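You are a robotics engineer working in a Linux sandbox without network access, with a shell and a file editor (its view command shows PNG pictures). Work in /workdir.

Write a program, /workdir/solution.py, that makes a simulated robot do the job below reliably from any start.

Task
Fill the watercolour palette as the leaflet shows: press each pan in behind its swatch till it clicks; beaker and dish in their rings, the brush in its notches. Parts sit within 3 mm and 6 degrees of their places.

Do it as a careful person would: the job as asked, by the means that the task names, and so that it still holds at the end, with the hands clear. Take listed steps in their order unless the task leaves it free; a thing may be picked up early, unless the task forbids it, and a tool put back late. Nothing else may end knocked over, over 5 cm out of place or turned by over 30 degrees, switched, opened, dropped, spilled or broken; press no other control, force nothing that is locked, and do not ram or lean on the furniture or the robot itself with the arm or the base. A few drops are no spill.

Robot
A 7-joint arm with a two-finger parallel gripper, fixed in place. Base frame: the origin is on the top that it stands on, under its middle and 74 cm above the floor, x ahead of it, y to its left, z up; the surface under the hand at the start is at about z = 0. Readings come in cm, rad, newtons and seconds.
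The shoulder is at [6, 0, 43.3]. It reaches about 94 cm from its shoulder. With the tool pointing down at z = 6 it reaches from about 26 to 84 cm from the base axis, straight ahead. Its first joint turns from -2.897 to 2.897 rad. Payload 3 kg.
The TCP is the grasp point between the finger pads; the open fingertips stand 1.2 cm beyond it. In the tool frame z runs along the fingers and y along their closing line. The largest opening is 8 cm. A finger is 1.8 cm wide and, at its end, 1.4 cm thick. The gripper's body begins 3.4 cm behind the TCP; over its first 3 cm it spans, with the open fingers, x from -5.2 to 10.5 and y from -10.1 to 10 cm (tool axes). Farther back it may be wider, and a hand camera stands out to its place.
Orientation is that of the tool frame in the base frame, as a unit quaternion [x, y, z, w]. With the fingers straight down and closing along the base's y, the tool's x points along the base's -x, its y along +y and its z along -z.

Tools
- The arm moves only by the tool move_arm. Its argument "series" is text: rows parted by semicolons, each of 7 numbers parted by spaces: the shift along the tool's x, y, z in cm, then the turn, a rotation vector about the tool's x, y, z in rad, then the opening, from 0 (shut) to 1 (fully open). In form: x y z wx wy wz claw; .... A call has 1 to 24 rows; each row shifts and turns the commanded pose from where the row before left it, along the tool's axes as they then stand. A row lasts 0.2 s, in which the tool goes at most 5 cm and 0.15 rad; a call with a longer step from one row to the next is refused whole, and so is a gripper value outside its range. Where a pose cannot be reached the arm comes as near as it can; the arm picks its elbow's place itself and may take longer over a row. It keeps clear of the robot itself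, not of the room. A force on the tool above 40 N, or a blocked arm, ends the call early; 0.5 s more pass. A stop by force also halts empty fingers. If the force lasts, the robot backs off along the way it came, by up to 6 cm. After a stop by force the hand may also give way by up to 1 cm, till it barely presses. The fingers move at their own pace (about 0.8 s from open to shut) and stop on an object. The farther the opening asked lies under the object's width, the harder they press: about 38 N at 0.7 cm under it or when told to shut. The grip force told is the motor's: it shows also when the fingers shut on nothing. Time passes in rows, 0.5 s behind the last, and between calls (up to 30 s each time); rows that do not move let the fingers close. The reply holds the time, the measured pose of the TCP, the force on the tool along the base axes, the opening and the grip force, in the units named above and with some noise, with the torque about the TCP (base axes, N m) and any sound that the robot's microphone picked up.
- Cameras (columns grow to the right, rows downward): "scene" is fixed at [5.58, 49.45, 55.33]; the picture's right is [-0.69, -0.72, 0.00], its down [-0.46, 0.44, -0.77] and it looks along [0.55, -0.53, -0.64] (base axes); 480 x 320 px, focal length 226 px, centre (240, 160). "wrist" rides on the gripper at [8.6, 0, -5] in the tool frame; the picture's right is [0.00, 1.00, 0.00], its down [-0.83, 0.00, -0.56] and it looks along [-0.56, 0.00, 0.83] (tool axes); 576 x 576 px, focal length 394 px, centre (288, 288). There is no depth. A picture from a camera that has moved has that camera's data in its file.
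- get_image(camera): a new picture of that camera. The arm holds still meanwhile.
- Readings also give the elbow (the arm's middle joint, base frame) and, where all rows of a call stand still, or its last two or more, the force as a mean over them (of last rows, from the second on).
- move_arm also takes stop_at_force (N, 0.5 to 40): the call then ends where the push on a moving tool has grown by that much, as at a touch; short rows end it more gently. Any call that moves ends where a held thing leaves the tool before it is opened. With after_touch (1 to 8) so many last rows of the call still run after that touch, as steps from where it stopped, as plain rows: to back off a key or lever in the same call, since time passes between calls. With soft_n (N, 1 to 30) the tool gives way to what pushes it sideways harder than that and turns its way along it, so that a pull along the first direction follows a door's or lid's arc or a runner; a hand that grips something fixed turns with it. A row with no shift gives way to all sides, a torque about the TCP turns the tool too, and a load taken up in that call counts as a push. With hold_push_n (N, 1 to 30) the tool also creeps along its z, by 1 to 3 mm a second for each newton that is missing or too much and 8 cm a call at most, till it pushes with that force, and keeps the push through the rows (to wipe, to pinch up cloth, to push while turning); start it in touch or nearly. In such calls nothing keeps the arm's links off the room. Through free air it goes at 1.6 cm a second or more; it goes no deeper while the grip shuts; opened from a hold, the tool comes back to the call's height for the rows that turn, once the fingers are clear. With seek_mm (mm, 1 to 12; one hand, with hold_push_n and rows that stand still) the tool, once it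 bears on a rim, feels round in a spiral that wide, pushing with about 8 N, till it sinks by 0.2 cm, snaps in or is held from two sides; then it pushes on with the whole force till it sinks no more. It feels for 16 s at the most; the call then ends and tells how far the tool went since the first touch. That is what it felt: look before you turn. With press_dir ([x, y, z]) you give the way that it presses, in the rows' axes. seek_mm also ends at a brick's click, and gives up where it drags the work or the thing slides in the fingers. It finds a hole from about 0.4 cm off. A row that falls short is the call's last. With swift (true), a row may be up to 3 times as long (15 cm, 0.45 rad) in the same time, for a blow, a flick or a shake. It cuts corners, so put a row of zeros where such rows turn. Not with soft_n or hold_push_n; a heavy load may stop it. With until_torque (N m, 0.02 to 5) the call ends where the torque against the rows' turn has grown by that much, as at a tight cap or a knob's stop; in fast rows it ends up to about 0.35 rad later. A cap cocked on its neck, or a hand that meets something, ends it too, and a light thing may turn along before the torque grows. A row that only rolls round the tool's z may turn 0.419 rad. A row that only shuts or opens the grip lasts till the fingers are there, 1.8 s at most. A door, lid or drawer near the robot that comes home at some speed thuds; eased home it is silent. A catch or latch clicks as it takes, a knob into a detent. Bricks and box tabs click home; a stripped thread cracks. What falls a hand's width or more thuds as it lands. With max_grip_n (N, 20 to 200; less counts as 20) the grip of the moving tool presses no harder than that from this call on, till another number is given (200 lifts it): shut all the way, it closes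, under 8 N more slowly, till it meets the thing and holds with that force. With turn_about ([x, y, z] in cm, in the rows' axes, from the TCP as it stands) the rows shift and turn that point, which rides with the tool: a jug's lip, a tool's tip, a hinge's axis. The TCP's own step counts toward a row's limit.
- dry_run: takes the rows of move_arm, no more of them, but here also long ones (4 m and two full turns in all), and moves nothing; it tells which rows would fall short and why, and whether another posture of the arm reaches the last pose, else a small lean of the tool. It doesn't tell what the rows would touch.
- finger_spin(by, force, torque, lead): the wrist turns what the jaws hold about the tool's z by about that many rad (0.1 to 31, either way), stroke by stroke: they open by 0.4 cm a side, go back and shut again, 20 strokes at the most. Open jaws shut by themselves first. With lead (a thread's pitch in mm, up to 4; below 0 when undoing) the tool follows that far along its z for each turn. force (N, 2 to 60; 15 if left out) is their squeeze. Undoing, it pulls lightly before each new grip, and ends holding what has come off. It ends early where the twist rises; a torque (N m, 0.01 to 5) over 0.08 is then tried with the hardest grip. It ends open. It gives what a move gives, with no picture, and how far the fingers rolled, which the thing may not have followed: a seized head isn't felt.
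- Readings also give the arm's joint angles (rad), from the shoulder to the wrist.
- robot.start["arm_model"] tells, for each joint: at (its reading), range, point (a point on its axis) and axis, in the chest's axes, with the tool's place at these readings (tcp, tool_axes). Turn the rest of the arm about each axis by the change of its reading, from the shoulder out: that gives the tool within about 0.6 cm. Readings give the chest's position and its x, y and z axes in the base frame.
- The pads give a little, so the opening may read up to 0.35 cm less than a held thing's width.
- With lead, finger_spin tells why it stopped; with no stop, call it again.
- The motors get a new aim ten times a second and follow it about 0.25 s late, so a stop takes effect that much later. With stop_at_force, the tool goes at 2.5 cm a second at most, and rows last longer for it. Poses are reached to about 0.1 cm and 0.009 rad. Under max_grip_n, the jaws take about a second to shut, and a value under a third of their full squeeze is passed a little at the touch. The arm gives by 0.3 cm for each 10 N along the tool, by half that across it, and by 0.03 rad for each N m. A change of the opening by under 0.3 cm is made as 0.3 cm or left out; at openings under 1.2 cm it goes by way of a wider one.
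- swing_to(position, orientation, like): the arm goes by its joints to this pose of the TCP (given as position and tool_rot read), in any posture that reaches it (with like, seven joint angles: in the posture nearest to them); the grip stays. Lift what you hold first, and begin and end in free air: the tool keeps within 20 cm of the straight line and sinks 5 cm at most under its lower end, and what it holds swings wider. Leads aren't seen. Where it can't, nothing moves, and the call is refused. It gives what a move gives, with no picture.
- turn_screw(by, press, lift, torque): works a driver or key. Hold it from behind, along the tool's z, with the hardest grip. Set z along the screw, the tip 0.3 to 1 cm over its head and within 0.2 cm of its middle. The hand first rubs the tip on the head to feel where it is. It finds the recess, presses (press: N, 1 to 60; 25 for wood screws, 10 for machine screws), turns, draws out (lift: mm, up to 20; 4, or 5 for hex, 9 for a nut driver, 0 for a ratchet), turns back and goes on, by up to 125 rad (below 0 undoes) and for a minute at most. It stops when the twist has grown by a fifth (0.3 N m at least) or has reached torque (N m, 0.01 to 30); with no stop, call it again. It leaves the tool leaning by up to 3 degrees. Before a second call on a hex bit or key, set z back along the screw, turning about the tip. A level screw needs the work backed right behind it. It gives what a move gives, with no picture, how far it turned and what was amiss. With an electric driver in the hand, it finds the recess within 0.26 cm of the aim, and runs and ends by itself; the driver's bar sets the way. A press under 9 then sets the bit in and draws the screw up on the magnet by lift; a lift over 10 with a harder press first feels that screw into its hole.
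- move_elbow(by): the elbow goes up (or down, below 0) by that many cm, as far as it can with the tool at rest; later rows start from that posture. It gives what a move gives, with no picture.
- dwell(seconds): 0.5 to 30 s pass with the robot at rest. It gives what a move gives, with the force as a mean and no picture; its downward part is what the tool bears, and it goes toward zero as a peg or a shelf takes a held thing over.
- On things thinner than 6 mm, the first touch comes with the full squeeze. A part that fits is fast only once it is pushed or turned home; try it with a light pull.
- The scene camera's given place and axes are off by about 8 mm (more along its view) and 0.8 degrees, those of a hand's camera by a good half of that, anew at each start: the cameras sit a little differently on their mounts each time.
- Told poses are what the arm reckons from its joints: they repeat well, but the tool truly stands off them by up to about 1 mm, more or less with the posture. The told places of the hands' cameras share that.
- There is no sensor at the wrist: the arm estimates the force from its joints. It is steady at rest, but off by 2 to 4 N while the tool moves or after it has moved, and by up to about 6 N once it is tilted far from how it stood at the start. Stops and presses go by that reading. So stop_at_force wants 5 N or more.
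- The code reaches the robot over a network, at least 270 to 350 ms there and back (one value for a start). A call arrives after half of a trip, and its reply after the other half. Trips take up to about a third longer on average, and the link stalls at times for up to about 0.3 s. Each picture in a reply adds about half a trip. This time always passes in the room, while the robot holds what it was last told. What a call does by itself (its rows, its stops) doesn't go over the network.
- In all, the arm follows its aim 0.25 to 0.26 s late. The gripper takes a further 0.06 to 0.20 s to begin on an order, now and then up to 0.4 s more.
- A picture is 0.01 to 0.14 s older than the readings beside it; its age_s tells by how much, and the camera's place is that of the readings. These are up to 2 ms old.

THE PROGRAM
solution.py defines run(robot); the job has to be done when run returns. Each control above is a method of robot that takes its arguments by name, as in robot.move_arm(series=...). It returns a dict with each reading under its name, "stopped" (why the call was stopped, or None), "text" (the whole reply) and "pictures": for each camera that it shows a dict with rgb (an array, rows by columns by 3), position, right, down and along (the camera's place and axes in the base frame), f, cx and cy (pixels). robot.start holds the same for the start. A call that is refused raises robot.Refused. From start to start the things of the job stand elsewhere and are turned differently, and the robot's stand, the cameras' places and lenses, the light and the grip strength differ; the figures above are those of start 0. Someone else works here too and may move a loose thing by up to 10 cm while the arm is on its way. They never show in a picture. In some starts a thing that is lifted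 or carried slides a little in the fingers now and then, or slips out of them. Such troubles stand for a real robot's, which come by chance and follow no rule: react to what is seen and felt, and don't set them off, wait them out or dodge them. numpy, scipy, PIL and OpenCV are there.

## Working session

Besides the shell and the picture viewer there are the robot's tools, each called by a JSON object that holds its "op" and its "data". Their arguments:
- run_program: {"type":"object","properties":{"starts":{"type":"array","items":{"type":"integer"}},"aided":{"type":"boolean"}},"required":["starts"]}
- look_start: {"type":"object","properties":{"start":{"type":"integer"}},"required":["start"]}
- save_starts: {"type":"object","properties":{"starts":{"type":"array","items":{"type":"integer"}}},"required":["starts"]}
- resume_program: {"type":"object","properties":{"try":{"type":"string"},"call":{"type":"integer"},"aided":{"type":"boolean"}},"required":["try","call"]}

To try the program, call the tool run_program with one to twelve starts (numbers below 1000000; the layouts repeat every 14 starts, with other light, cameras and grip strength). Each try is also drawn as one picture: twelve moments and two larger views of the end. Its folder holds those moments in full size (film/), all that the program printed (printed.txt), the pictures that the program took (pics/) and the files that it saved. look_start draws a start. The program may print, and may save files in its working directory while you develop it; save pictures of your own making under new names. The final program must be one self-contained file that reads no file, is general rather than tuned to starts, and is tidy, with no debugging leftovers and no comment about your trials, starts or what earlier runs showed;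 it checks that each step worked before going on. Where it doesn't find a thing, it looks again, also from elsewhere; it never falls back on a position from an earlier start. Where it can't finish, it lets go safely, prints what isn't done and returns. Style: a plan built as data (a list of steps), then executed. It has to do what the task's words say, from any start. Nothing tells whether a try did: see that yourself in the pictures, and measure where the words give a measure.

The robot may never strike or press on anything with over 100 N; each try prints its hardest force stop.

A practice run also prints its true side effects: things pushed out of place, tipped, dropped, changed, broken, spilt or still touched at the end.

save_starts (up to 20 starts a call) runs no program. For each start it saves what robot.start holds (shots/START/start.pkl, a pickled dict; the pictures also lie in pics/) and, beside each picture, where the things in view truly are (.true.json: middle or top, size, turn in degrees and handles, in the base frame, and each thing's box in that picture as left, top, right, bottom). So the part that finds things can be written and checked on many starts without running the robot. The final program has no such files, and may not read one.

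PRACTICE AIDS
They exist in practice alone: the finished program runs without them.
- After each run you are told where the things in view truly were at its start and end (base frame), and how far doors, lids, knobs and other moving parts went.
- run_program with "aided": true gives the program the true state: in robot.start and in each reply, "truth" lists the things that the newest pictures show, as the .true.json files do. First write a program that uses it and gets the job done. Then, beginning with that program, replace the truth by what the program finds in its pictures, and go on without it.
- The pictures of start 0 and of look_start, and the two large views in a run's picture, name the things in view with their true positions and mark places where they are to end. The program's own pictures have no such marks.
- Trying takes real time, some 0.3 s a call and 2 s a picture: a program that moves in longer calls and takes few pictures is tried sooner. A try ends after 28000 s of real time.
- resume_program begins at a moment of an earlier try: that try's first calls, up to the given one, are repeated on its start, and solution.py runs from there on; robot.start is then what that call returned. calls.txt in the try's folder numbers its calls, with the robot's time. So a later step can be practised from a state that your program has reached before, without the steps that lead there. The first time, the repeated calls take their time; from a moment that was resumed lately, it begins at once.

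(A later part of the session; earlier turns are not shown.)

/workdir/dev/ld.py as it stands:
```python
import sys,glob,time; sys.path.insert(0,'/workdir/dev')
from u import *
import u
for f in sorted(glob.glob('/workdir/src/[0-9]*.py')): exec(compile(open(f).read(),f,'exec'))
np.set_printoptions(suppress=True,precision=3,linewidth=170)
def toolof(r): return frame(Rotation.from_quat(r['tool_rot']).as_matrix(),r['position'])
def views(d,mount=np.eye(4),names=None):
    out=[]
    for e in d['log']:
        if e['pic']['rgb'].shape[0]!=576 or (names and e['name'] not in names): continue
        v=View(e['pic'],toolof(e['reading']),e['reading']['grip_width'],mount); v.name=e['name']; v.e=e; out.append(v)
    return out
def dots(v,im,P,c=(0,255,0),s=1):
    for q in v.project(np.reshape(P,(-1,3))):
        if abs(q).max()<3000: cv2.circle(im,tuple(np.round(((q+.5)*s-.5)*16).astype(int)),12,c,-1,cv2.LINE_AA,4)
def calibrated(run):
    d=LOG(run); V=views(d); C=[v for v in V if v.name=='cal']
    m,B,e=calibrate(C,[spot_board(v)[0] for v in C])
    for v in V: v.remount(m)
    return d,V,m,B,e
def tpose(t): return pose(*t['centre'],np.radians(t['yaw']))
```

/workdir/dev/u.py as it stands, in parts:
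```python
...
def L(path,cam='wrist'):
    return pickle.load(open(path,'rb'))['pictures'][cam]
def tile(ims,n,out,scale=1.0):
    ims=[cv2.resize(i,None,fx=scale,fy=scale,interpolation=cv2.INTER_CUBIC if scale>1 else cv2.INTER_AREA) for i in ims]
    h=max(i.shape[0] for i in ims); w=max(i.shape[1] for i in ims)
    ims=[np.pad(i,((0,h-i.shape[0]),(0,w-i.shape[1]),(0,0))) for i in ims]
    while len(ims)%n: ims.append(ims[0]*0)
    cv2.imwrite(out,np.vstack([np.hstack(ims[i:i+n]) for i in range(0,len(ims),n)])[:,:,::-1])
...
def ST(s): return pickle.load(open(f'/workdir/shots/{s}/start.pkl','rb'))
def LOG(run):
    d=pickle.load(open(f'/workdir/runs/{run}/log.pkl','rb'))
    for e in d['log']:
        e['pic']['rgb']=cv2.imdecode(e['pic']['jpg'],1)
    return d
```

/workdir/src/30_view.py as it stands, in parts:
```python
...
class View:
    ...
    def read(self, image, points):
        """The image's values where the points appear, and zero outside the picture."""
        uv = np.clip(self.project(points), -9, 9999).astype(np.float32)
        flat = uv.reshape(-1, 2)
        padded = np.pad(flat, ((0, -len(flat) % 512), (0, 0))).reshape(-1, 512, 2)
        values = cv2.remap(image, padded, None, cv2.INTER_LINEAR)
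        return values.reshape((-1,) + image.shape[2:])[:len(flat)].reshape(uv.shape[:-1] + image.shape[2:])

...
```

{"op": "run_program", "data": {"starts": [0], "aided": true}}

```text
start 0: the program ran to its end; ended at 149 s after 140 calls; force stops 3, the hardest at 40 N; side effects: none; picture: runs/009_start0/film.png
truly, at the start (base frame, cm): water beaker middle [46.3, -27.5, 2.6], turned -5.0 degrees; porcelain dish middle [46.8, -13.0, 1.0], turned -144.0 degrees; mop brush middle [76.5, 25.5, 1.9], turned -140.0 degrees; yellow paint pan middle [42.8, -6.3, 0.7], turned -108.0 degrees; orange paint pan middle [54.6, 34.0, 0.7], turned -111.0 degrees; red paint pan middle [28.9, -11.6, 0.7], turned -131.0 degrees; pink paint pan middle [66.6, 26.3, 0.7], turned -76.0 degrees; purple paint pan middle [27.3, 6.2, 0.7], turned -135.0 degrees; blue paint pan middle [48.0, 26.4, 0.7], turned -146.0 degrees; teal paint pan middle [72.3, 34.2, 0.7], turned 139.0 degrees; green paint pan middle [34.9, -5.9, 0.7], turned -154.0 degrees; brown paint pan middle [61.4, 38.1, 0.7], turned -165.0 degrees; black paint pan middle [36.9, -12.5, 0.7], turned 50.0 degrees; grey paint pan middle [28.7, 17.3, 0.7], turned -131.0 degrees; white paint pan middle [61.8, 29.7, 0.7], turned -129.0 degrees; palette board middle [53.0, 10.6, 1.8], turned -135.0 degrees
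truly, at the end (base frame, cm): water beaker middle [46.3, -27.5, 2.6], turned -5.0 degrees; porcelain dish middle [46.8, -13.0, 1.0], turned -144.0 degrees; mop brush middle [76.5, 25.5, 1.9], turned -140.0 degrees; yellow paint pan middle [42.8, -6.3, 0.7], turned -108.0 degrees; orange paint pan middle [62.7, 12.5, 2.5], turned -135.0 degrees; red paint pan middle [28.9, -11.6, 0.7], turned -131.0 degrees; pink paint pan middle [66.6, 26.3, 0.7], turned -76.0 degrees; purple paint pan middle [27.3, 6.2, 0.7], turned -135.0 degrees; blue paint pan middle [54.5, 4.3, 2.5], turned -135.0 degrees; teal paint pan middle [72.3, 34.2, 0.7], turned 139.0 degrees; green paint pan middle [57.8, 17.4, 2.5], turned -135.0 degrees; brown paint pan middle [61.4, 38.1, 0.7], turned -165.0 degrees; black paint pan middle [36.9, -12.5, 0.7], turned 50.0 degrees; grey paint pan middle [28.7, 17.3, 0.7], turned -131.0 degrees; white paint pan middle [49.6, 9.2, 2.5], turned -135.0 degrees; palette board middle [53.0, 10.5, 1.8], turned -135.0 degrees
r: 3, the hardest at 40 N']
near p=[62.59 12.39  4.66] F=[-3.1, -0.7, 1.0] T=[-0.09, -0.51, -0.15] w=3.11 g=37.7 None ['stops so far: 3, the hardest at 40 N'] [62.54594155 12.36776695  1.8       ]
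0 p=[62.56 12.37  4.52] F=[-1.0, 0.3, -0.4] T=[-0.12, -0.24, -0.3] w=3.11 g=38.0 None ['stops so far: 3, the hardest at 40 N']
1 p=[62.55 12.36  4.42] F=[-1.1, 0.5, 0.2] T=[-0.25, -0.28, -0.31] w=3.11 g=37.8 None ['stops so far: 3, the hardest at 40 N']
2 p=[62.59 12.37  4.28] F=[-1.7, 0.0, 0.5] T=[-0.15, -0.35, -0.22] w=3.11 g=38.1 None ['stops so far: 3, the hardest at 40 N']
3 p=[62.56 12.36  4.16] F=[-2.0, 0.4, 0.7] T=[-0.25, -0.3, -0.12] w=3.11 g=38.4 None ['stops so far: 3, the hardest at 40 N']
4 p=[62.55 12.38  4.07] F=[-1.9, 0.3, 0.6] T=[-0.18, -0.38, -0.04] w=3.11 g=38.4 None ['stops so far: 3, the hardest at 40 N']
5 p=[62.56 12.47  4.03] F=[0.4, 0.3, 1.5] T=[-0.15, -0.59, -0.09] w=3.11 g=37.6 None ['stops so far: 3, the hardest at 40 N']
6 p=[62.58 12.48  4.01] F=[0.4, 1.6, 4.0] T=[-0.18, -0.66, -0.07] w=3.11 g=37.7 None ['stops so far: 3, the hardest at 40 N']
7 p=[62.63 12.45  3.75] F=[3.1, 2.8, 2.0] T=[-0.15, -0.7, 0.01] w=3.11 g=38.1 None ['stops so far: 3, the hardest at 40 N']
8 p=[62.64 12.45  3.74] F=[0.8, 2.6, 5.5] T=[-0.17, -0.71, 0.0] w=3.11 g=37.6 None ['stops so far: 3, the hardest at 40 N']
9 p=[62.65 12.44  3.74] F=[-0.4, 2.5, 8.1] T=[-0.17, -0.68, 0.0] w=3.11 g=38.1 None ['stops so far: 3, the hardest at 40 N']
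10 p=[62.65 12.44  3.73] F=[0.2, 1.2, 9.9] T=[-0.18, -0.69, 0.0] w=3.11 g=38.2 None ['stops so far: 3, the hardest at 40 N']
11 p=[62.65 12.45  3.73] F=[-0.8, 0.9, 12.3] T=[-0.18, -0.66, -0.01] w=3.11 g=38.2 None ['stops so far: 3, the hardest at 40 N']
12 p=[62.64 12.46  3.65] F=[-3.3, 1.1, 17.9] T=[-0.44, -0.47, 0.1] w=3.11 g=37.7 None ['heard: snap', 'stops so far: 3, the hardest at 40 N']
13 p=[62.64 12.46  3.65] F=[-3.0, 1.3, 18.8] T=[-0.41, -0.56, 0.12] w=3.11 g=37.8 None ['stops so far: 3, the hardest at 40 N']
14 p=[62.64 12.46  3.65] F=[-4.2, 1.0, 21.3] T=[-0.41, -0.51, 0.12] w=3.11 g=38.3 None ['stops so far: 3, the hardest at 40 N']
15 p=[62.64 12.46  3.65] F=[-5.5, 0.9, 23.6] T=[-0.42, -0.51, 0.12] w=3.11 g=38.0 None ['stops so far: 3, the hardest at 40 N']
open p=[62.52 12.4   3.05] F=[-0.3, 1.5, -0.7] T=[-0.24, -0.33, 0.12] w=4.41 g=0.0 None ['stops so far: 3, the hardest at 40 N']
{'name': 'orange paint pan', 'centre': [62.7, 12.5, 2.5], 'size': [2.1, 3.2, 1.4], 'yaw': -135.0, 'tilt': 0, 'foot_top_z': [1.8, 3.2]}
```

```bash
cd /workdir && cut -c1-130 runs/009_start0/printed.txt | head -70; python - <<'E'
exec(open('dev/ld.py').read())
d=LOG('009_start0')
tile([e['pic']['rgb'] for e in d['log'][:9]],3,'tmp/a.png',0.85)
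E
```

```text
green grip p=[34.95 -5.87  1.83] F=[-0.8, -0.3, 0.4] T=[-0.05, -0.1, -0.03] w=3.11 g=38.0 None ['mean force: [-0.93, -0.15, 0.43]'
lift p=[34.92 -5.9  13.99] F=[-1.3, 1.2, 0.8] T=[-0.25, -0.38, -0.13] w=3.11 g=38.4 None []
near p=[57.72 17.49  4.59] F=[-2.3, 0.3, 2.6] T=[0.05, -0.34, 0.06] w=3.11 g=38.2 None [] [57.80832611 17.52964646  1.8       ]
0 p=[57.71 17.51  4.46] F=[-2.4, 0.6, 1.7] T=[0.07, -0.41, 0.13] w=3.11 g=38.3 None []
1 p=[57.72 17.52  4.32] F=[-2.4, -0.1, 2.2] T=[0.09, -0.43, 0.08] w=3.11 g=38.1 None []
2 p=[57.73 17.51  4.17] F=[-1.6, -0.5, 0.8] T=[0.08, -0.22, 0.05] w=3.11 g=38.1 None []
3 p=[57.72 17.49  4.09] F=[-2.6, 0.1, 0.8] T=[-0.01, -0.42, 0.01] w=3.11 g=38.1 None []
4 p=[57.72 17.51  4.  ] F=[-1.2, 0.5, 0.4] T=[-0.11, -0.35, 0.0] w=3.11 g=38.5 None []
5 p=[57.79 17.55  3.89] F=[-1.4, 0.8, 0.7] T=[-0.08, -0.44, -0.01] w=3.11 g=37.8 None []
6 p=[57.81 17.55  3.78] F=[-1.0, 1.3, 2.1] T=[-0.06, -0.42, 0.04] w=3.11 g=37.7 None []
7 p=[57.81 17.54  3.74] F=[0.8, 2.9, 3.0] T=[-0.07, -0.32, 0.1] w=3.11 g=38.1 None []
8 p=[57.81 17.54  3.74] F=[-0.9, 2.7, 6.4] T=[-0.1, -0.36, 0.06] w=3.11 g=37.4 None []
9 p=[57.82 17.53  3.73] F=[-1.9, 2.2, 8.9] T=[-0.11, -0.33, 0.05] w=3.11 g=37.9 None []
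10 p=[57.85 17.54  3.74] F=[-2.4, 0.7, 13.6] T=[-0.16, -0.34, 0.06] w=3.11 g=38.1 None []
11 p=[57.88 17.55  3.74] F=[-3.2, 0.3, 15.8] T=[-0.15, -0.31, 0.05] w=3.11 g=37.8 None []
12 p=[57.84 17.56  3.64] F=[-4.7, 0.5, 16.3] T=[-0.21, -0.31, -0.03] w=3.11 g=38.6 None ['heard: snap']
13 p=[57.84 17.56  3.64] F=[-5.3, 0.0, 19.0] T=[-0.22, -0.29, -0.02] w=3.11 g=37.8 None []
14 p=[57.84 17.56  3.64] F=[-6.4, -0.3, 21.7] T=[-0.25, -0.29, -0.02] w=3.11 g=38.5 None []
15 p=[57.84 17.56  3.64] F=[-8.9, -1.3, 27.4] T=[-0.23, -0.25, -0.02] w=3.11 g=37.7 None []
open p=[57.76 17.49  3.44] F=[-1.8, -0.1, 2.7] T=[-0.31, -0.26, 0.0] w=3.93 g=0.0 stopped in row 2: the force on the tool passed i
{'name': 'green paint pan', 'centre': [57.8, 17.5, 2.5], 'size': [2.1, 3.2, 1.4], 'yaw': -135.0, 'tilt': 0, 'foot_top_z': [1.8, 3.
blue grip p=[48.04 26.42  1.79] F=[-0.9, 1.0, 1.6] T=[-0.09, -0.44, -0.02] w=3.11 g=38.1 None ['mean force: [-0.88, 0.98, 1.58]', 
lift p=[47.95 26.35 14.02] F=[-0.8, 1.4, -0.1] T=[0.0, -0.29, 0.08] w=3.11 g=38.4 None ['stops so far: 1, the hardest at 40 N']
near p=[54.51  4.32  4.57] F=[-1.3, 1.1, -0.4] T=[-0.23, -0.33, -0.16] w=3.11 g=38.2 None ['stops so far: 1, the hardest at 40 N']
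0 p=[54.52  4.32  4.46] F=[-1.3, 1.3, 0.6] T=[-0.23, -0.41, -0.1] w=3.11 g=38.1 None ['stops so far: 1, the hardest at 40 N']
1 p=[54.51  4.33  4.36] F=[-0.8, 1.8, 1.2] T=[-0.22, -0.38, -0.12] w=3.11 g=38.1 None ['stops so far: 1, the hardest at 40 N']
2 p=[54.5   4.32  4.24] F=[-0.4, 1.2, 1.0] T=[-0.12, -0.26, -0.01] w=3.11 g=38.1 None ['stops so far: 1, the hardest at 40 N']
3 p=[54.52  4.33  4.15] F=[-0.5, 0.5, 1.6] T=[-0.01, -0.32, 0.08] w=3.11 g=38.5 None ['stops so far: 1, the hardest at 40 N']
4 p=[54.52  4.33  4.03] F=[-0.9, 1.1, 2.6] T=[-0.08, -0.35, 0.13] w=3.11 g=38.2 None ['stops so far: 1, the hardest at 40 N']
5 p=[54.57  4.35  3.95] F=[1.0, 2.3, 4.2] T=[-0.22, -0.32, 0.1] w=3.11 g=38.0 None ['stops so far: 1, the hardest at 40 N']
6 p=[54.59  4.4   3.85] F=[1.3, 4.6, 5.6] T=[-0.1, -0.47, 0.17] w=3.11 g=37.8 None ['stops so far: 1, the hardest at 40 N']
7 p=[54.58  4.41  3.74] F=[1.9, 3.6, 4.3] T=[-0.04, -0.43, 0.13] w=3.11 g=38.2 None ['stops so far: 1, the hardest at 40 N']
8 p=[54.58  4.4   3.73] F=[0.6, 3.4, 7.5] T=[-0.06, -0.4, 0.14] w=3.11 g=37.7 None ['stops so far: 1, the hardest at 40 N']
9 p=[54.59  4.4   3.73] F=[-0.7, 2.9, 10.2] T=[-0.06, -0.42, 0.16] w=3.11 g=37.5 None ['stops so far: 1, the hardest at 40 N']
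10 p=[54.6   4.39  3.72] F=[-1.6, 2.8, 13.0] T=[-0.07, -0.38, 0.16] w=3.11 g=38.0 None ['stops so far: 1, the hardest at 40 N']
11 p=[54.6   4.39  3.72] F=[-2.7, 2.9, 15.4] T=[-0.06, -0.37, 0.16] w=3.11 g=37.9 None ['stops so far: 1, the hardest at 40 N']
12 p=[54.61  4.39  3.71] F=[-3.9, 2.7, 18.1] T=[-0.07, -0.37, 0.14] w=3.11 g=38.2 None ['stops so far: 1, the hardest at 40 N']
13 p=[54.58  4.41  3.61] F=[-5.3, 3.5, 19.5] T=[-0.1, -0.37, 0.1] w=3.11 g=38.0 None ['heard: snap', 'stops so far: 1, the hardest
14 p=[54.58  4.41  3.61] F=[-6.3, 3.2, 22.9] T=[-0.1, -0.34, 0.1] w=3.11 g=38.3 None ['stops so far: 1, the hardest at 40 N']
15 p=[54.58  4.41  3.61] F=[-7.1, 3.2, 25.5] T=[-0.12, -0.33, 0.1] w=3.11 g=38.1 None ['stops so far: 1, the hardest at 40 N']
open p=[54.53  4.32  3.46] F=[-0.4, 1.0, 2.0] T=[-0.22, -0.31, 0.01] w=3.85 g=0.5 stopped in row 2: the force on the tool passed i
{'name': 'blue paint pan', 'centre': [54.5, 4.3, 2.5], 'size': [2.1, 3.2, 1.4], 'yaw': -135.0, 'tilt': 0, 'foot_top_z': [1.8, 3.2]
white grip p=[61.84 29.73  1.9 ] F=[-1.6, 1.1, 0.5] T=[-0.23, -0.61, 0.05] w=3.11 g=37.4 None ['mean force: [-1.56, 0.98, 0.41]', 
lift p=[61.8  29.67 13.91] F=[-1.4, -0.2, 0.8] T=[0.04, -0.42, 0.03] w=3.11 g=37.9 None ['stops so far: 2, the hardest at 40 N']
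near p=[49.82  9.25  4.6 ] F=[-1.6, 2.4, 0.3] T=[-0.37, -0.3, 0.17] w=3.11 g=38.4 None ['stops so far: 2, the hardest at 40 N'] [4
0 p=[49.84  9.24  4.5 ] F=[-1.0, 0.2, 0.9] T=[-0.18, -0.21, 0.15] w=3.11 g=37.7 None ['stops so far: 2, the hardest at 40 N']
1 p=[49.83  9.27  4.39] F=[-1.2, 0.2, 0.5] T=[-0.26, -0.18, 0.16] w=3.11 g=38.0 None ['stops so far: 2, the hardest at 40 N']
2 p=[49.85  9.27  4.24] F=[-0.8, -0.5, 0.7] T=[-0.21, -0.22, 0.2] w=3.11 g=37.5 None ['stops so far: 2, the hardest at 40 N']
3 p=[49.84  9.27  4.14] F=[-1.9, 0.2, -0.1] T=[-0.27, -0.32, 0.22] w=3.11 g=38.3 None ['stops so far: 2, the hardest at 40 N']
4 p=[49.83  9.3   4.09] F=[-2.1, 1.1, 2.3] T=[-0.24, -0.34, 0.25] w=3.11 g=37.6 None ['stops so far: 2, the hardest at 40 N']
5 p=[49.79  9.35  4.03] F=[-4.0, 1.4, 5.2] T=[-0.24, -0.42, 0.18] w=3.11 g=37.7 None ['stops so far: 2, the hardest at 40 N']
6 p=[49.7   9.3   3.79] F=[-4.6, 1.1, 8.5] T=[-0.27, -0.27, 0.29] w=3.11 g=37.8 None ['stops so far: 2, the hardest at 40 N']
7 p=[49.7   9.3   3.79] F=[-5.7, 3.0, 8.3] T=[-0.19, -0.3, 0.27] w=3.11 g=37.8 None ['stops so far: 2, the hardest at 40 N']
8 p=[49.7   9.31  3.78] F=[-6.7, 2.7, 11.5] T=[-0.18, -0.26, 0.27] w=3.11 g=38.8 None ['stops so far: 2, the hardest at 40 N']
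9 p=[49.71  9.31  3.78] F=[-7.5, 2.5, 14.4] T=[-0.19, -0.24, 0.26] w=3.11 g=38.1 None ['stops so far: 2, the hardest at 40 N']
10 p=[49.72  9.32  3.77] F=[-8.3, 2.4, 16.9] T=[-0.19, -0.23, 0.27] w=3.11 g=38.1 None ['stops so far: 2, the hardest at 40 N']
11 p=[49.7   9.31  3.68] F=[-8.4, 2.1, 18.7] T=[-0.36, -0.26, 0.3] w=3.11 g=38.0 None ['heard: snap', 'stops so far: 2, the hardes
12 p=[49.7   9.31  3.68] F=[-8.5, 1.8, 21.0] T=[-0.35, -0.19, 0.26] w=3.11 g=38.1 None ['stops so far: 2, the hardest at 40 N']
13 p=[49.7   9.31  3.68] F=[-10.7, 1.3, 25.6] T=[-0.36, -0.23, 0.33] w=3.11 g=38.0 None ['stops so far: 2, the hardest at 40 N']
14 p=[49.7   9.31  3.68] F=[-12.0, 1.2, 29.6] T=[-0.33, -0.15, 0.36] w=3.11 g=38.1 None ['stops so far: 2, the hardest at 40 N']
15 p=[49.71  9.31  3.68] F=[-12.7, 1.1, 32.4] T=[-0.29, -0.17, 0.37] w=3.11 g=37.9 None ['stops so far: 2, the hardest at 40 N']
open p=[49.66  9.18  3.01] F=[-0.3, 1.2, 2.5] T=[-0.3, -0.35, 0.4] w=4.41 g=0.2 stopped in row 2: the force on the tool passed its
{'name': 'white paint pan', 'centre': [49.7, 9.2, 2.5], 'size': [2.1, 3.2, 1.4], 'yaw': -135.0, 'tilt': 0, 'foot_top_z': [1.8, 3.2
orange grip p=[54.63 33.95  1.83] F=[-2.2, 0.1, 1.0] T=[-0.03, -0.52, -0.15] w=3.11 g=37.8 None ['mean force: [-1.89, 0.0, 1.01]',
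lift p=[54.58 34.09 13.96] F=[-0.8, 1.2, 0.7] T=[-0.14, -0.15, -0.06] w=3.11 g=37.7 None ['stops so far: 3, the hardest at 40 N']
near p=[62.59 12.39  4.66] F=[-3.1, -0.7, 1.0] T=[-0.09, -0.51, -0.15] w=3.11 g=37.7 None ['stops so far: 3, the hardest at 40 N']
0 p=[62.56 12.37  4.52] F=[-1.0, 0.3, -0.4] T=[-0.12, -0.24, -0.3] w=3.11 g=38.0 None ['stops so far: 3, the hardest at 40 N']
1 p=[62.55 12.36  4.42] F=[-1.1, 0.5, 0.2] T=[-0.25, -0.28, -0.31] w=3.11 g=37.8 None ['stops so far: 3, the hardest at 40 N']
2 p=[62.59 12.37  4.28] F=[-1.7, 0.0, 0.5] T=[-0.15, -0.35, -0.22] w=3.11 g=38.1 None ['stops so far: 3, the hardest at 40 N']
3 p=[62.56 12.36  4.16] F=[-2.0, 0.4, 0.7] T=[-0.25, -0.3, -0.12] w=3.11 g=38.4 None ['stops so far: 3, the hardest at 40 N']
```

View /workdir/tmp/a.png

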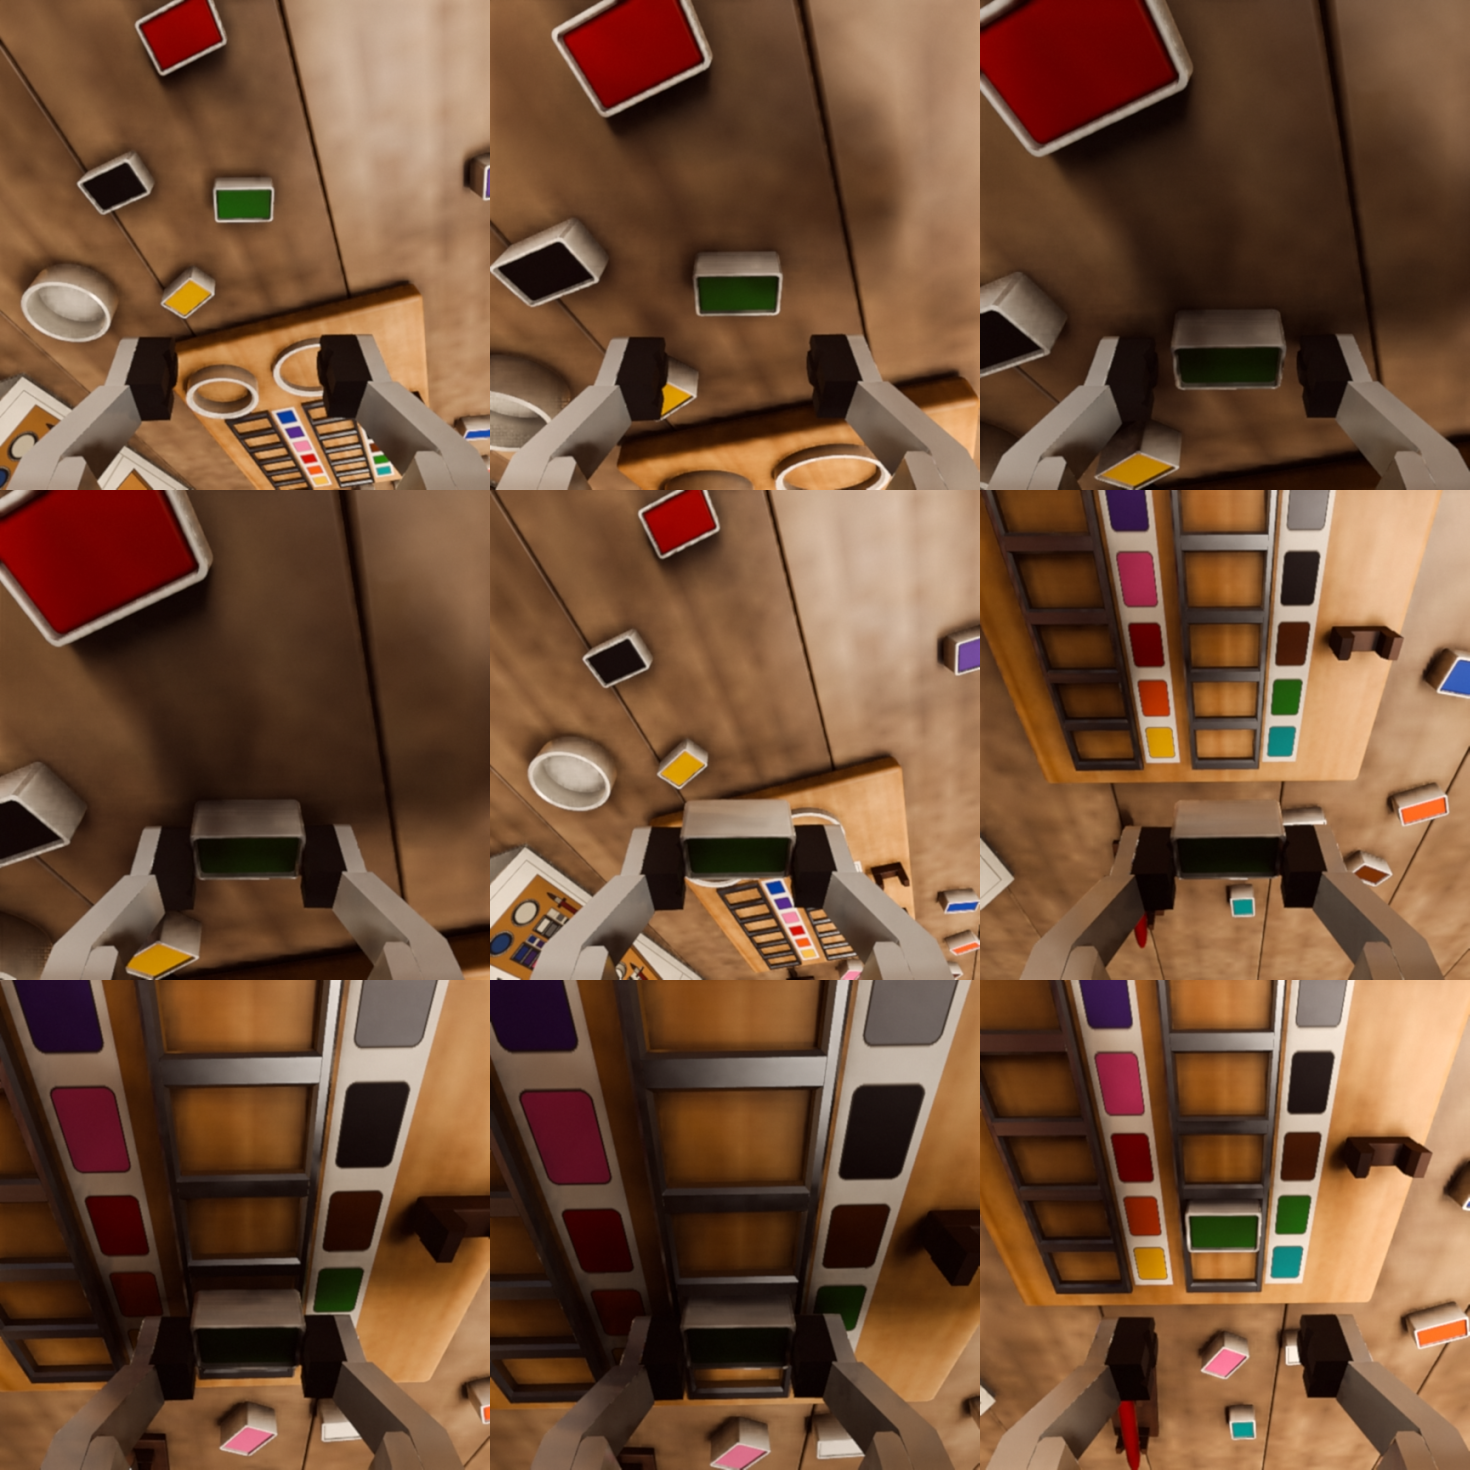

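```bash
cd /workdir
python - <<'E'
exec(open('dev/ld.py').read())
print([ST(s)['chest position'] for s in range(14)])
print([np.round(ST(s)['position']).tolist() for s in range(14)])
d=LOG('006_start15')
for n,t in d['T'].items():
    if 'pan' not in n: print(t)
import os
print(os.listdir('runs/003_start0'), os.listdir('runs/009_start0/film'))
tile([ST(s)['pictures']['wrist']['rgb'] for s in range(14)],5,'tmp/a.png',0.52)
E
```

```text
[[0.0, -0.0, 43.29], [-0.01, -0.0, 43.3], [0.01, -0.01, 43.29], [-0.0, -0.01, 43.3], [0.01, -0.01, 43.29], [0.01, -0.01, 43.31], [-0.01, 0.0, 43.31], [-0.01, 0.01, 43.29], [0.0, 0.01, 43.3], [0.0, 0.01, 43.3], [-0.0, 0.01, 43.31], [-0.0, 0.01, 43.29], [-0.0, 0.01, 43.3], [-0.0, -0.01, 43.31]]
[[46.0, 13.0, 25.0], [48.0, -2.0, 28.0], [53.0, -9.0, 26.0], [45.0, -18.0, 32.0], [39.0, 39.0, 34.0], [52.0, 17.0, 25.0], [43.0, 30.0, 24.0], [17.0, 45.0, 33.0], [48.0, -10.0, 29.0], [40.0, -27.0, 34.0], [49.0, 27.0, 31.0], [48.0, 10.0, 30.0], [55.0, 11.0, 24.0], [48.0, -1.0, 29.0]]
{'name': 'mop brush', 'centre': [83.1, 28.2, 1.9], 'size': [18.2, 1.2, 1.2], 'yaw': -111.0, 'tilt': 0, 'foot_top_z': [1.3, 2.5]}
{'name': 'palette board', 'centre': [53.0, 17.7, 1.8], 'size': [29.0, 20.0, 3.6], 'yaw': -135.0, 'tilt': 0, 'foot_top_z': [0.0, 3.6]}
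{'name': 'water beaker', 'centre': [51.3, -5.6, 2.6], 'size': [4.5, 4.5, 5.2], 'yaw': 8.0, 'tilt': 0, 'foot_top_z': [0.0, 5.2]}
{'name': 'porcelain dish', 'centre': [19.5, -9.8, 1.0], 'size': [5.5, 5.5, 2.0], 'yaw': 54.0, 'tilt': 0, 'foot_top_z': [0.0, 2.0]}
{'name': 'leaflet', 'centre': [78.9, 0.6, 13.3], 'size': [42.0, 19.3, 26.5], 'yaw': -134.0, 'tilt': 0, 'foot_top_z': [0.0, 26.5]}
{'name': 'spare brush rest', 'centre': [83.3, 28.8, 1.2], 'size': [11.0, 4.0, 2.3], 'yaw': -111.0, 'tilt': 0, 'foot_top_z': [0.0, 2.3]}
['film', 'b5.pkl', 'calls.txt', 'solution.py', 'b4.pkl', 'leaf2.pkl', 'w32.pkl', 'leaf1.pkl', 's.pkl', 'printed.txt', 'leaf0.pkl', 'top.pkl', 'pics', 'b2.pkl', 'b1.pkl', 'b3.pkl', 'shut.pkl', 'film.png'] ['06_78s.png', '05_68s.png', '03_39s.png', '11_149s.png', '00_0s.png', '10_138s.png', '04_52s.png', '09_117s.png', '08_104s.png', '07_94s.png', '01_11s.png', '02_28s.png']
```

View /workdir/tmp/a.png

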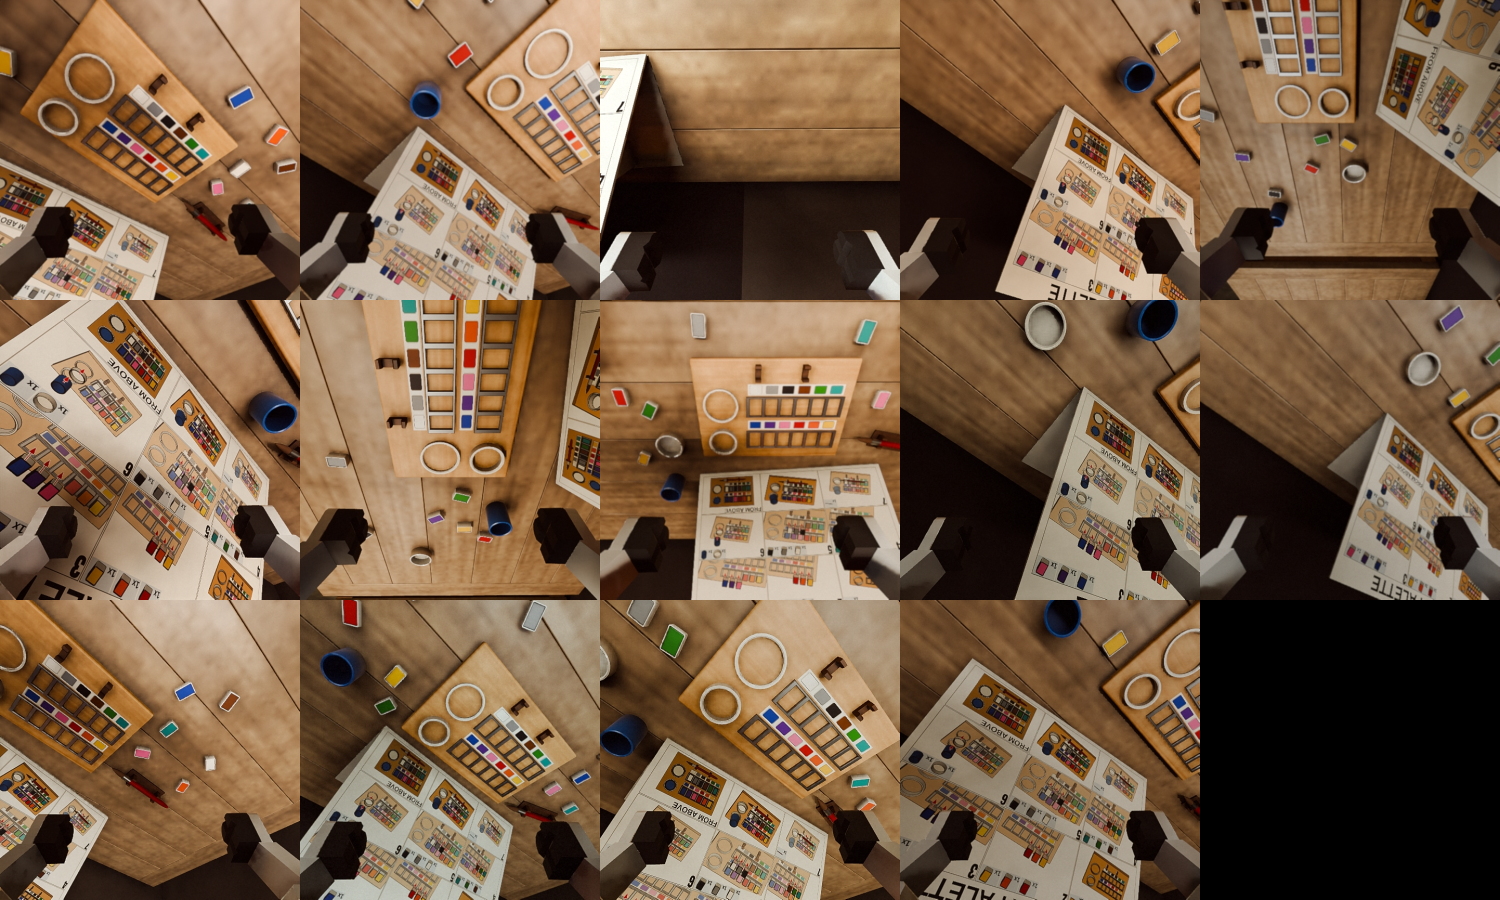

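```bash
cd /workdir && python - <<'E'
exec(open('dev/ld.py').read())
tile([L(f'runs/003_start0/{n}.pkl')['rgb'] for n in ['b1','b2','b3','b4','b5','leaf1']],3,'tmp/a.png',0.85)
E
```

```text
(no output)
```

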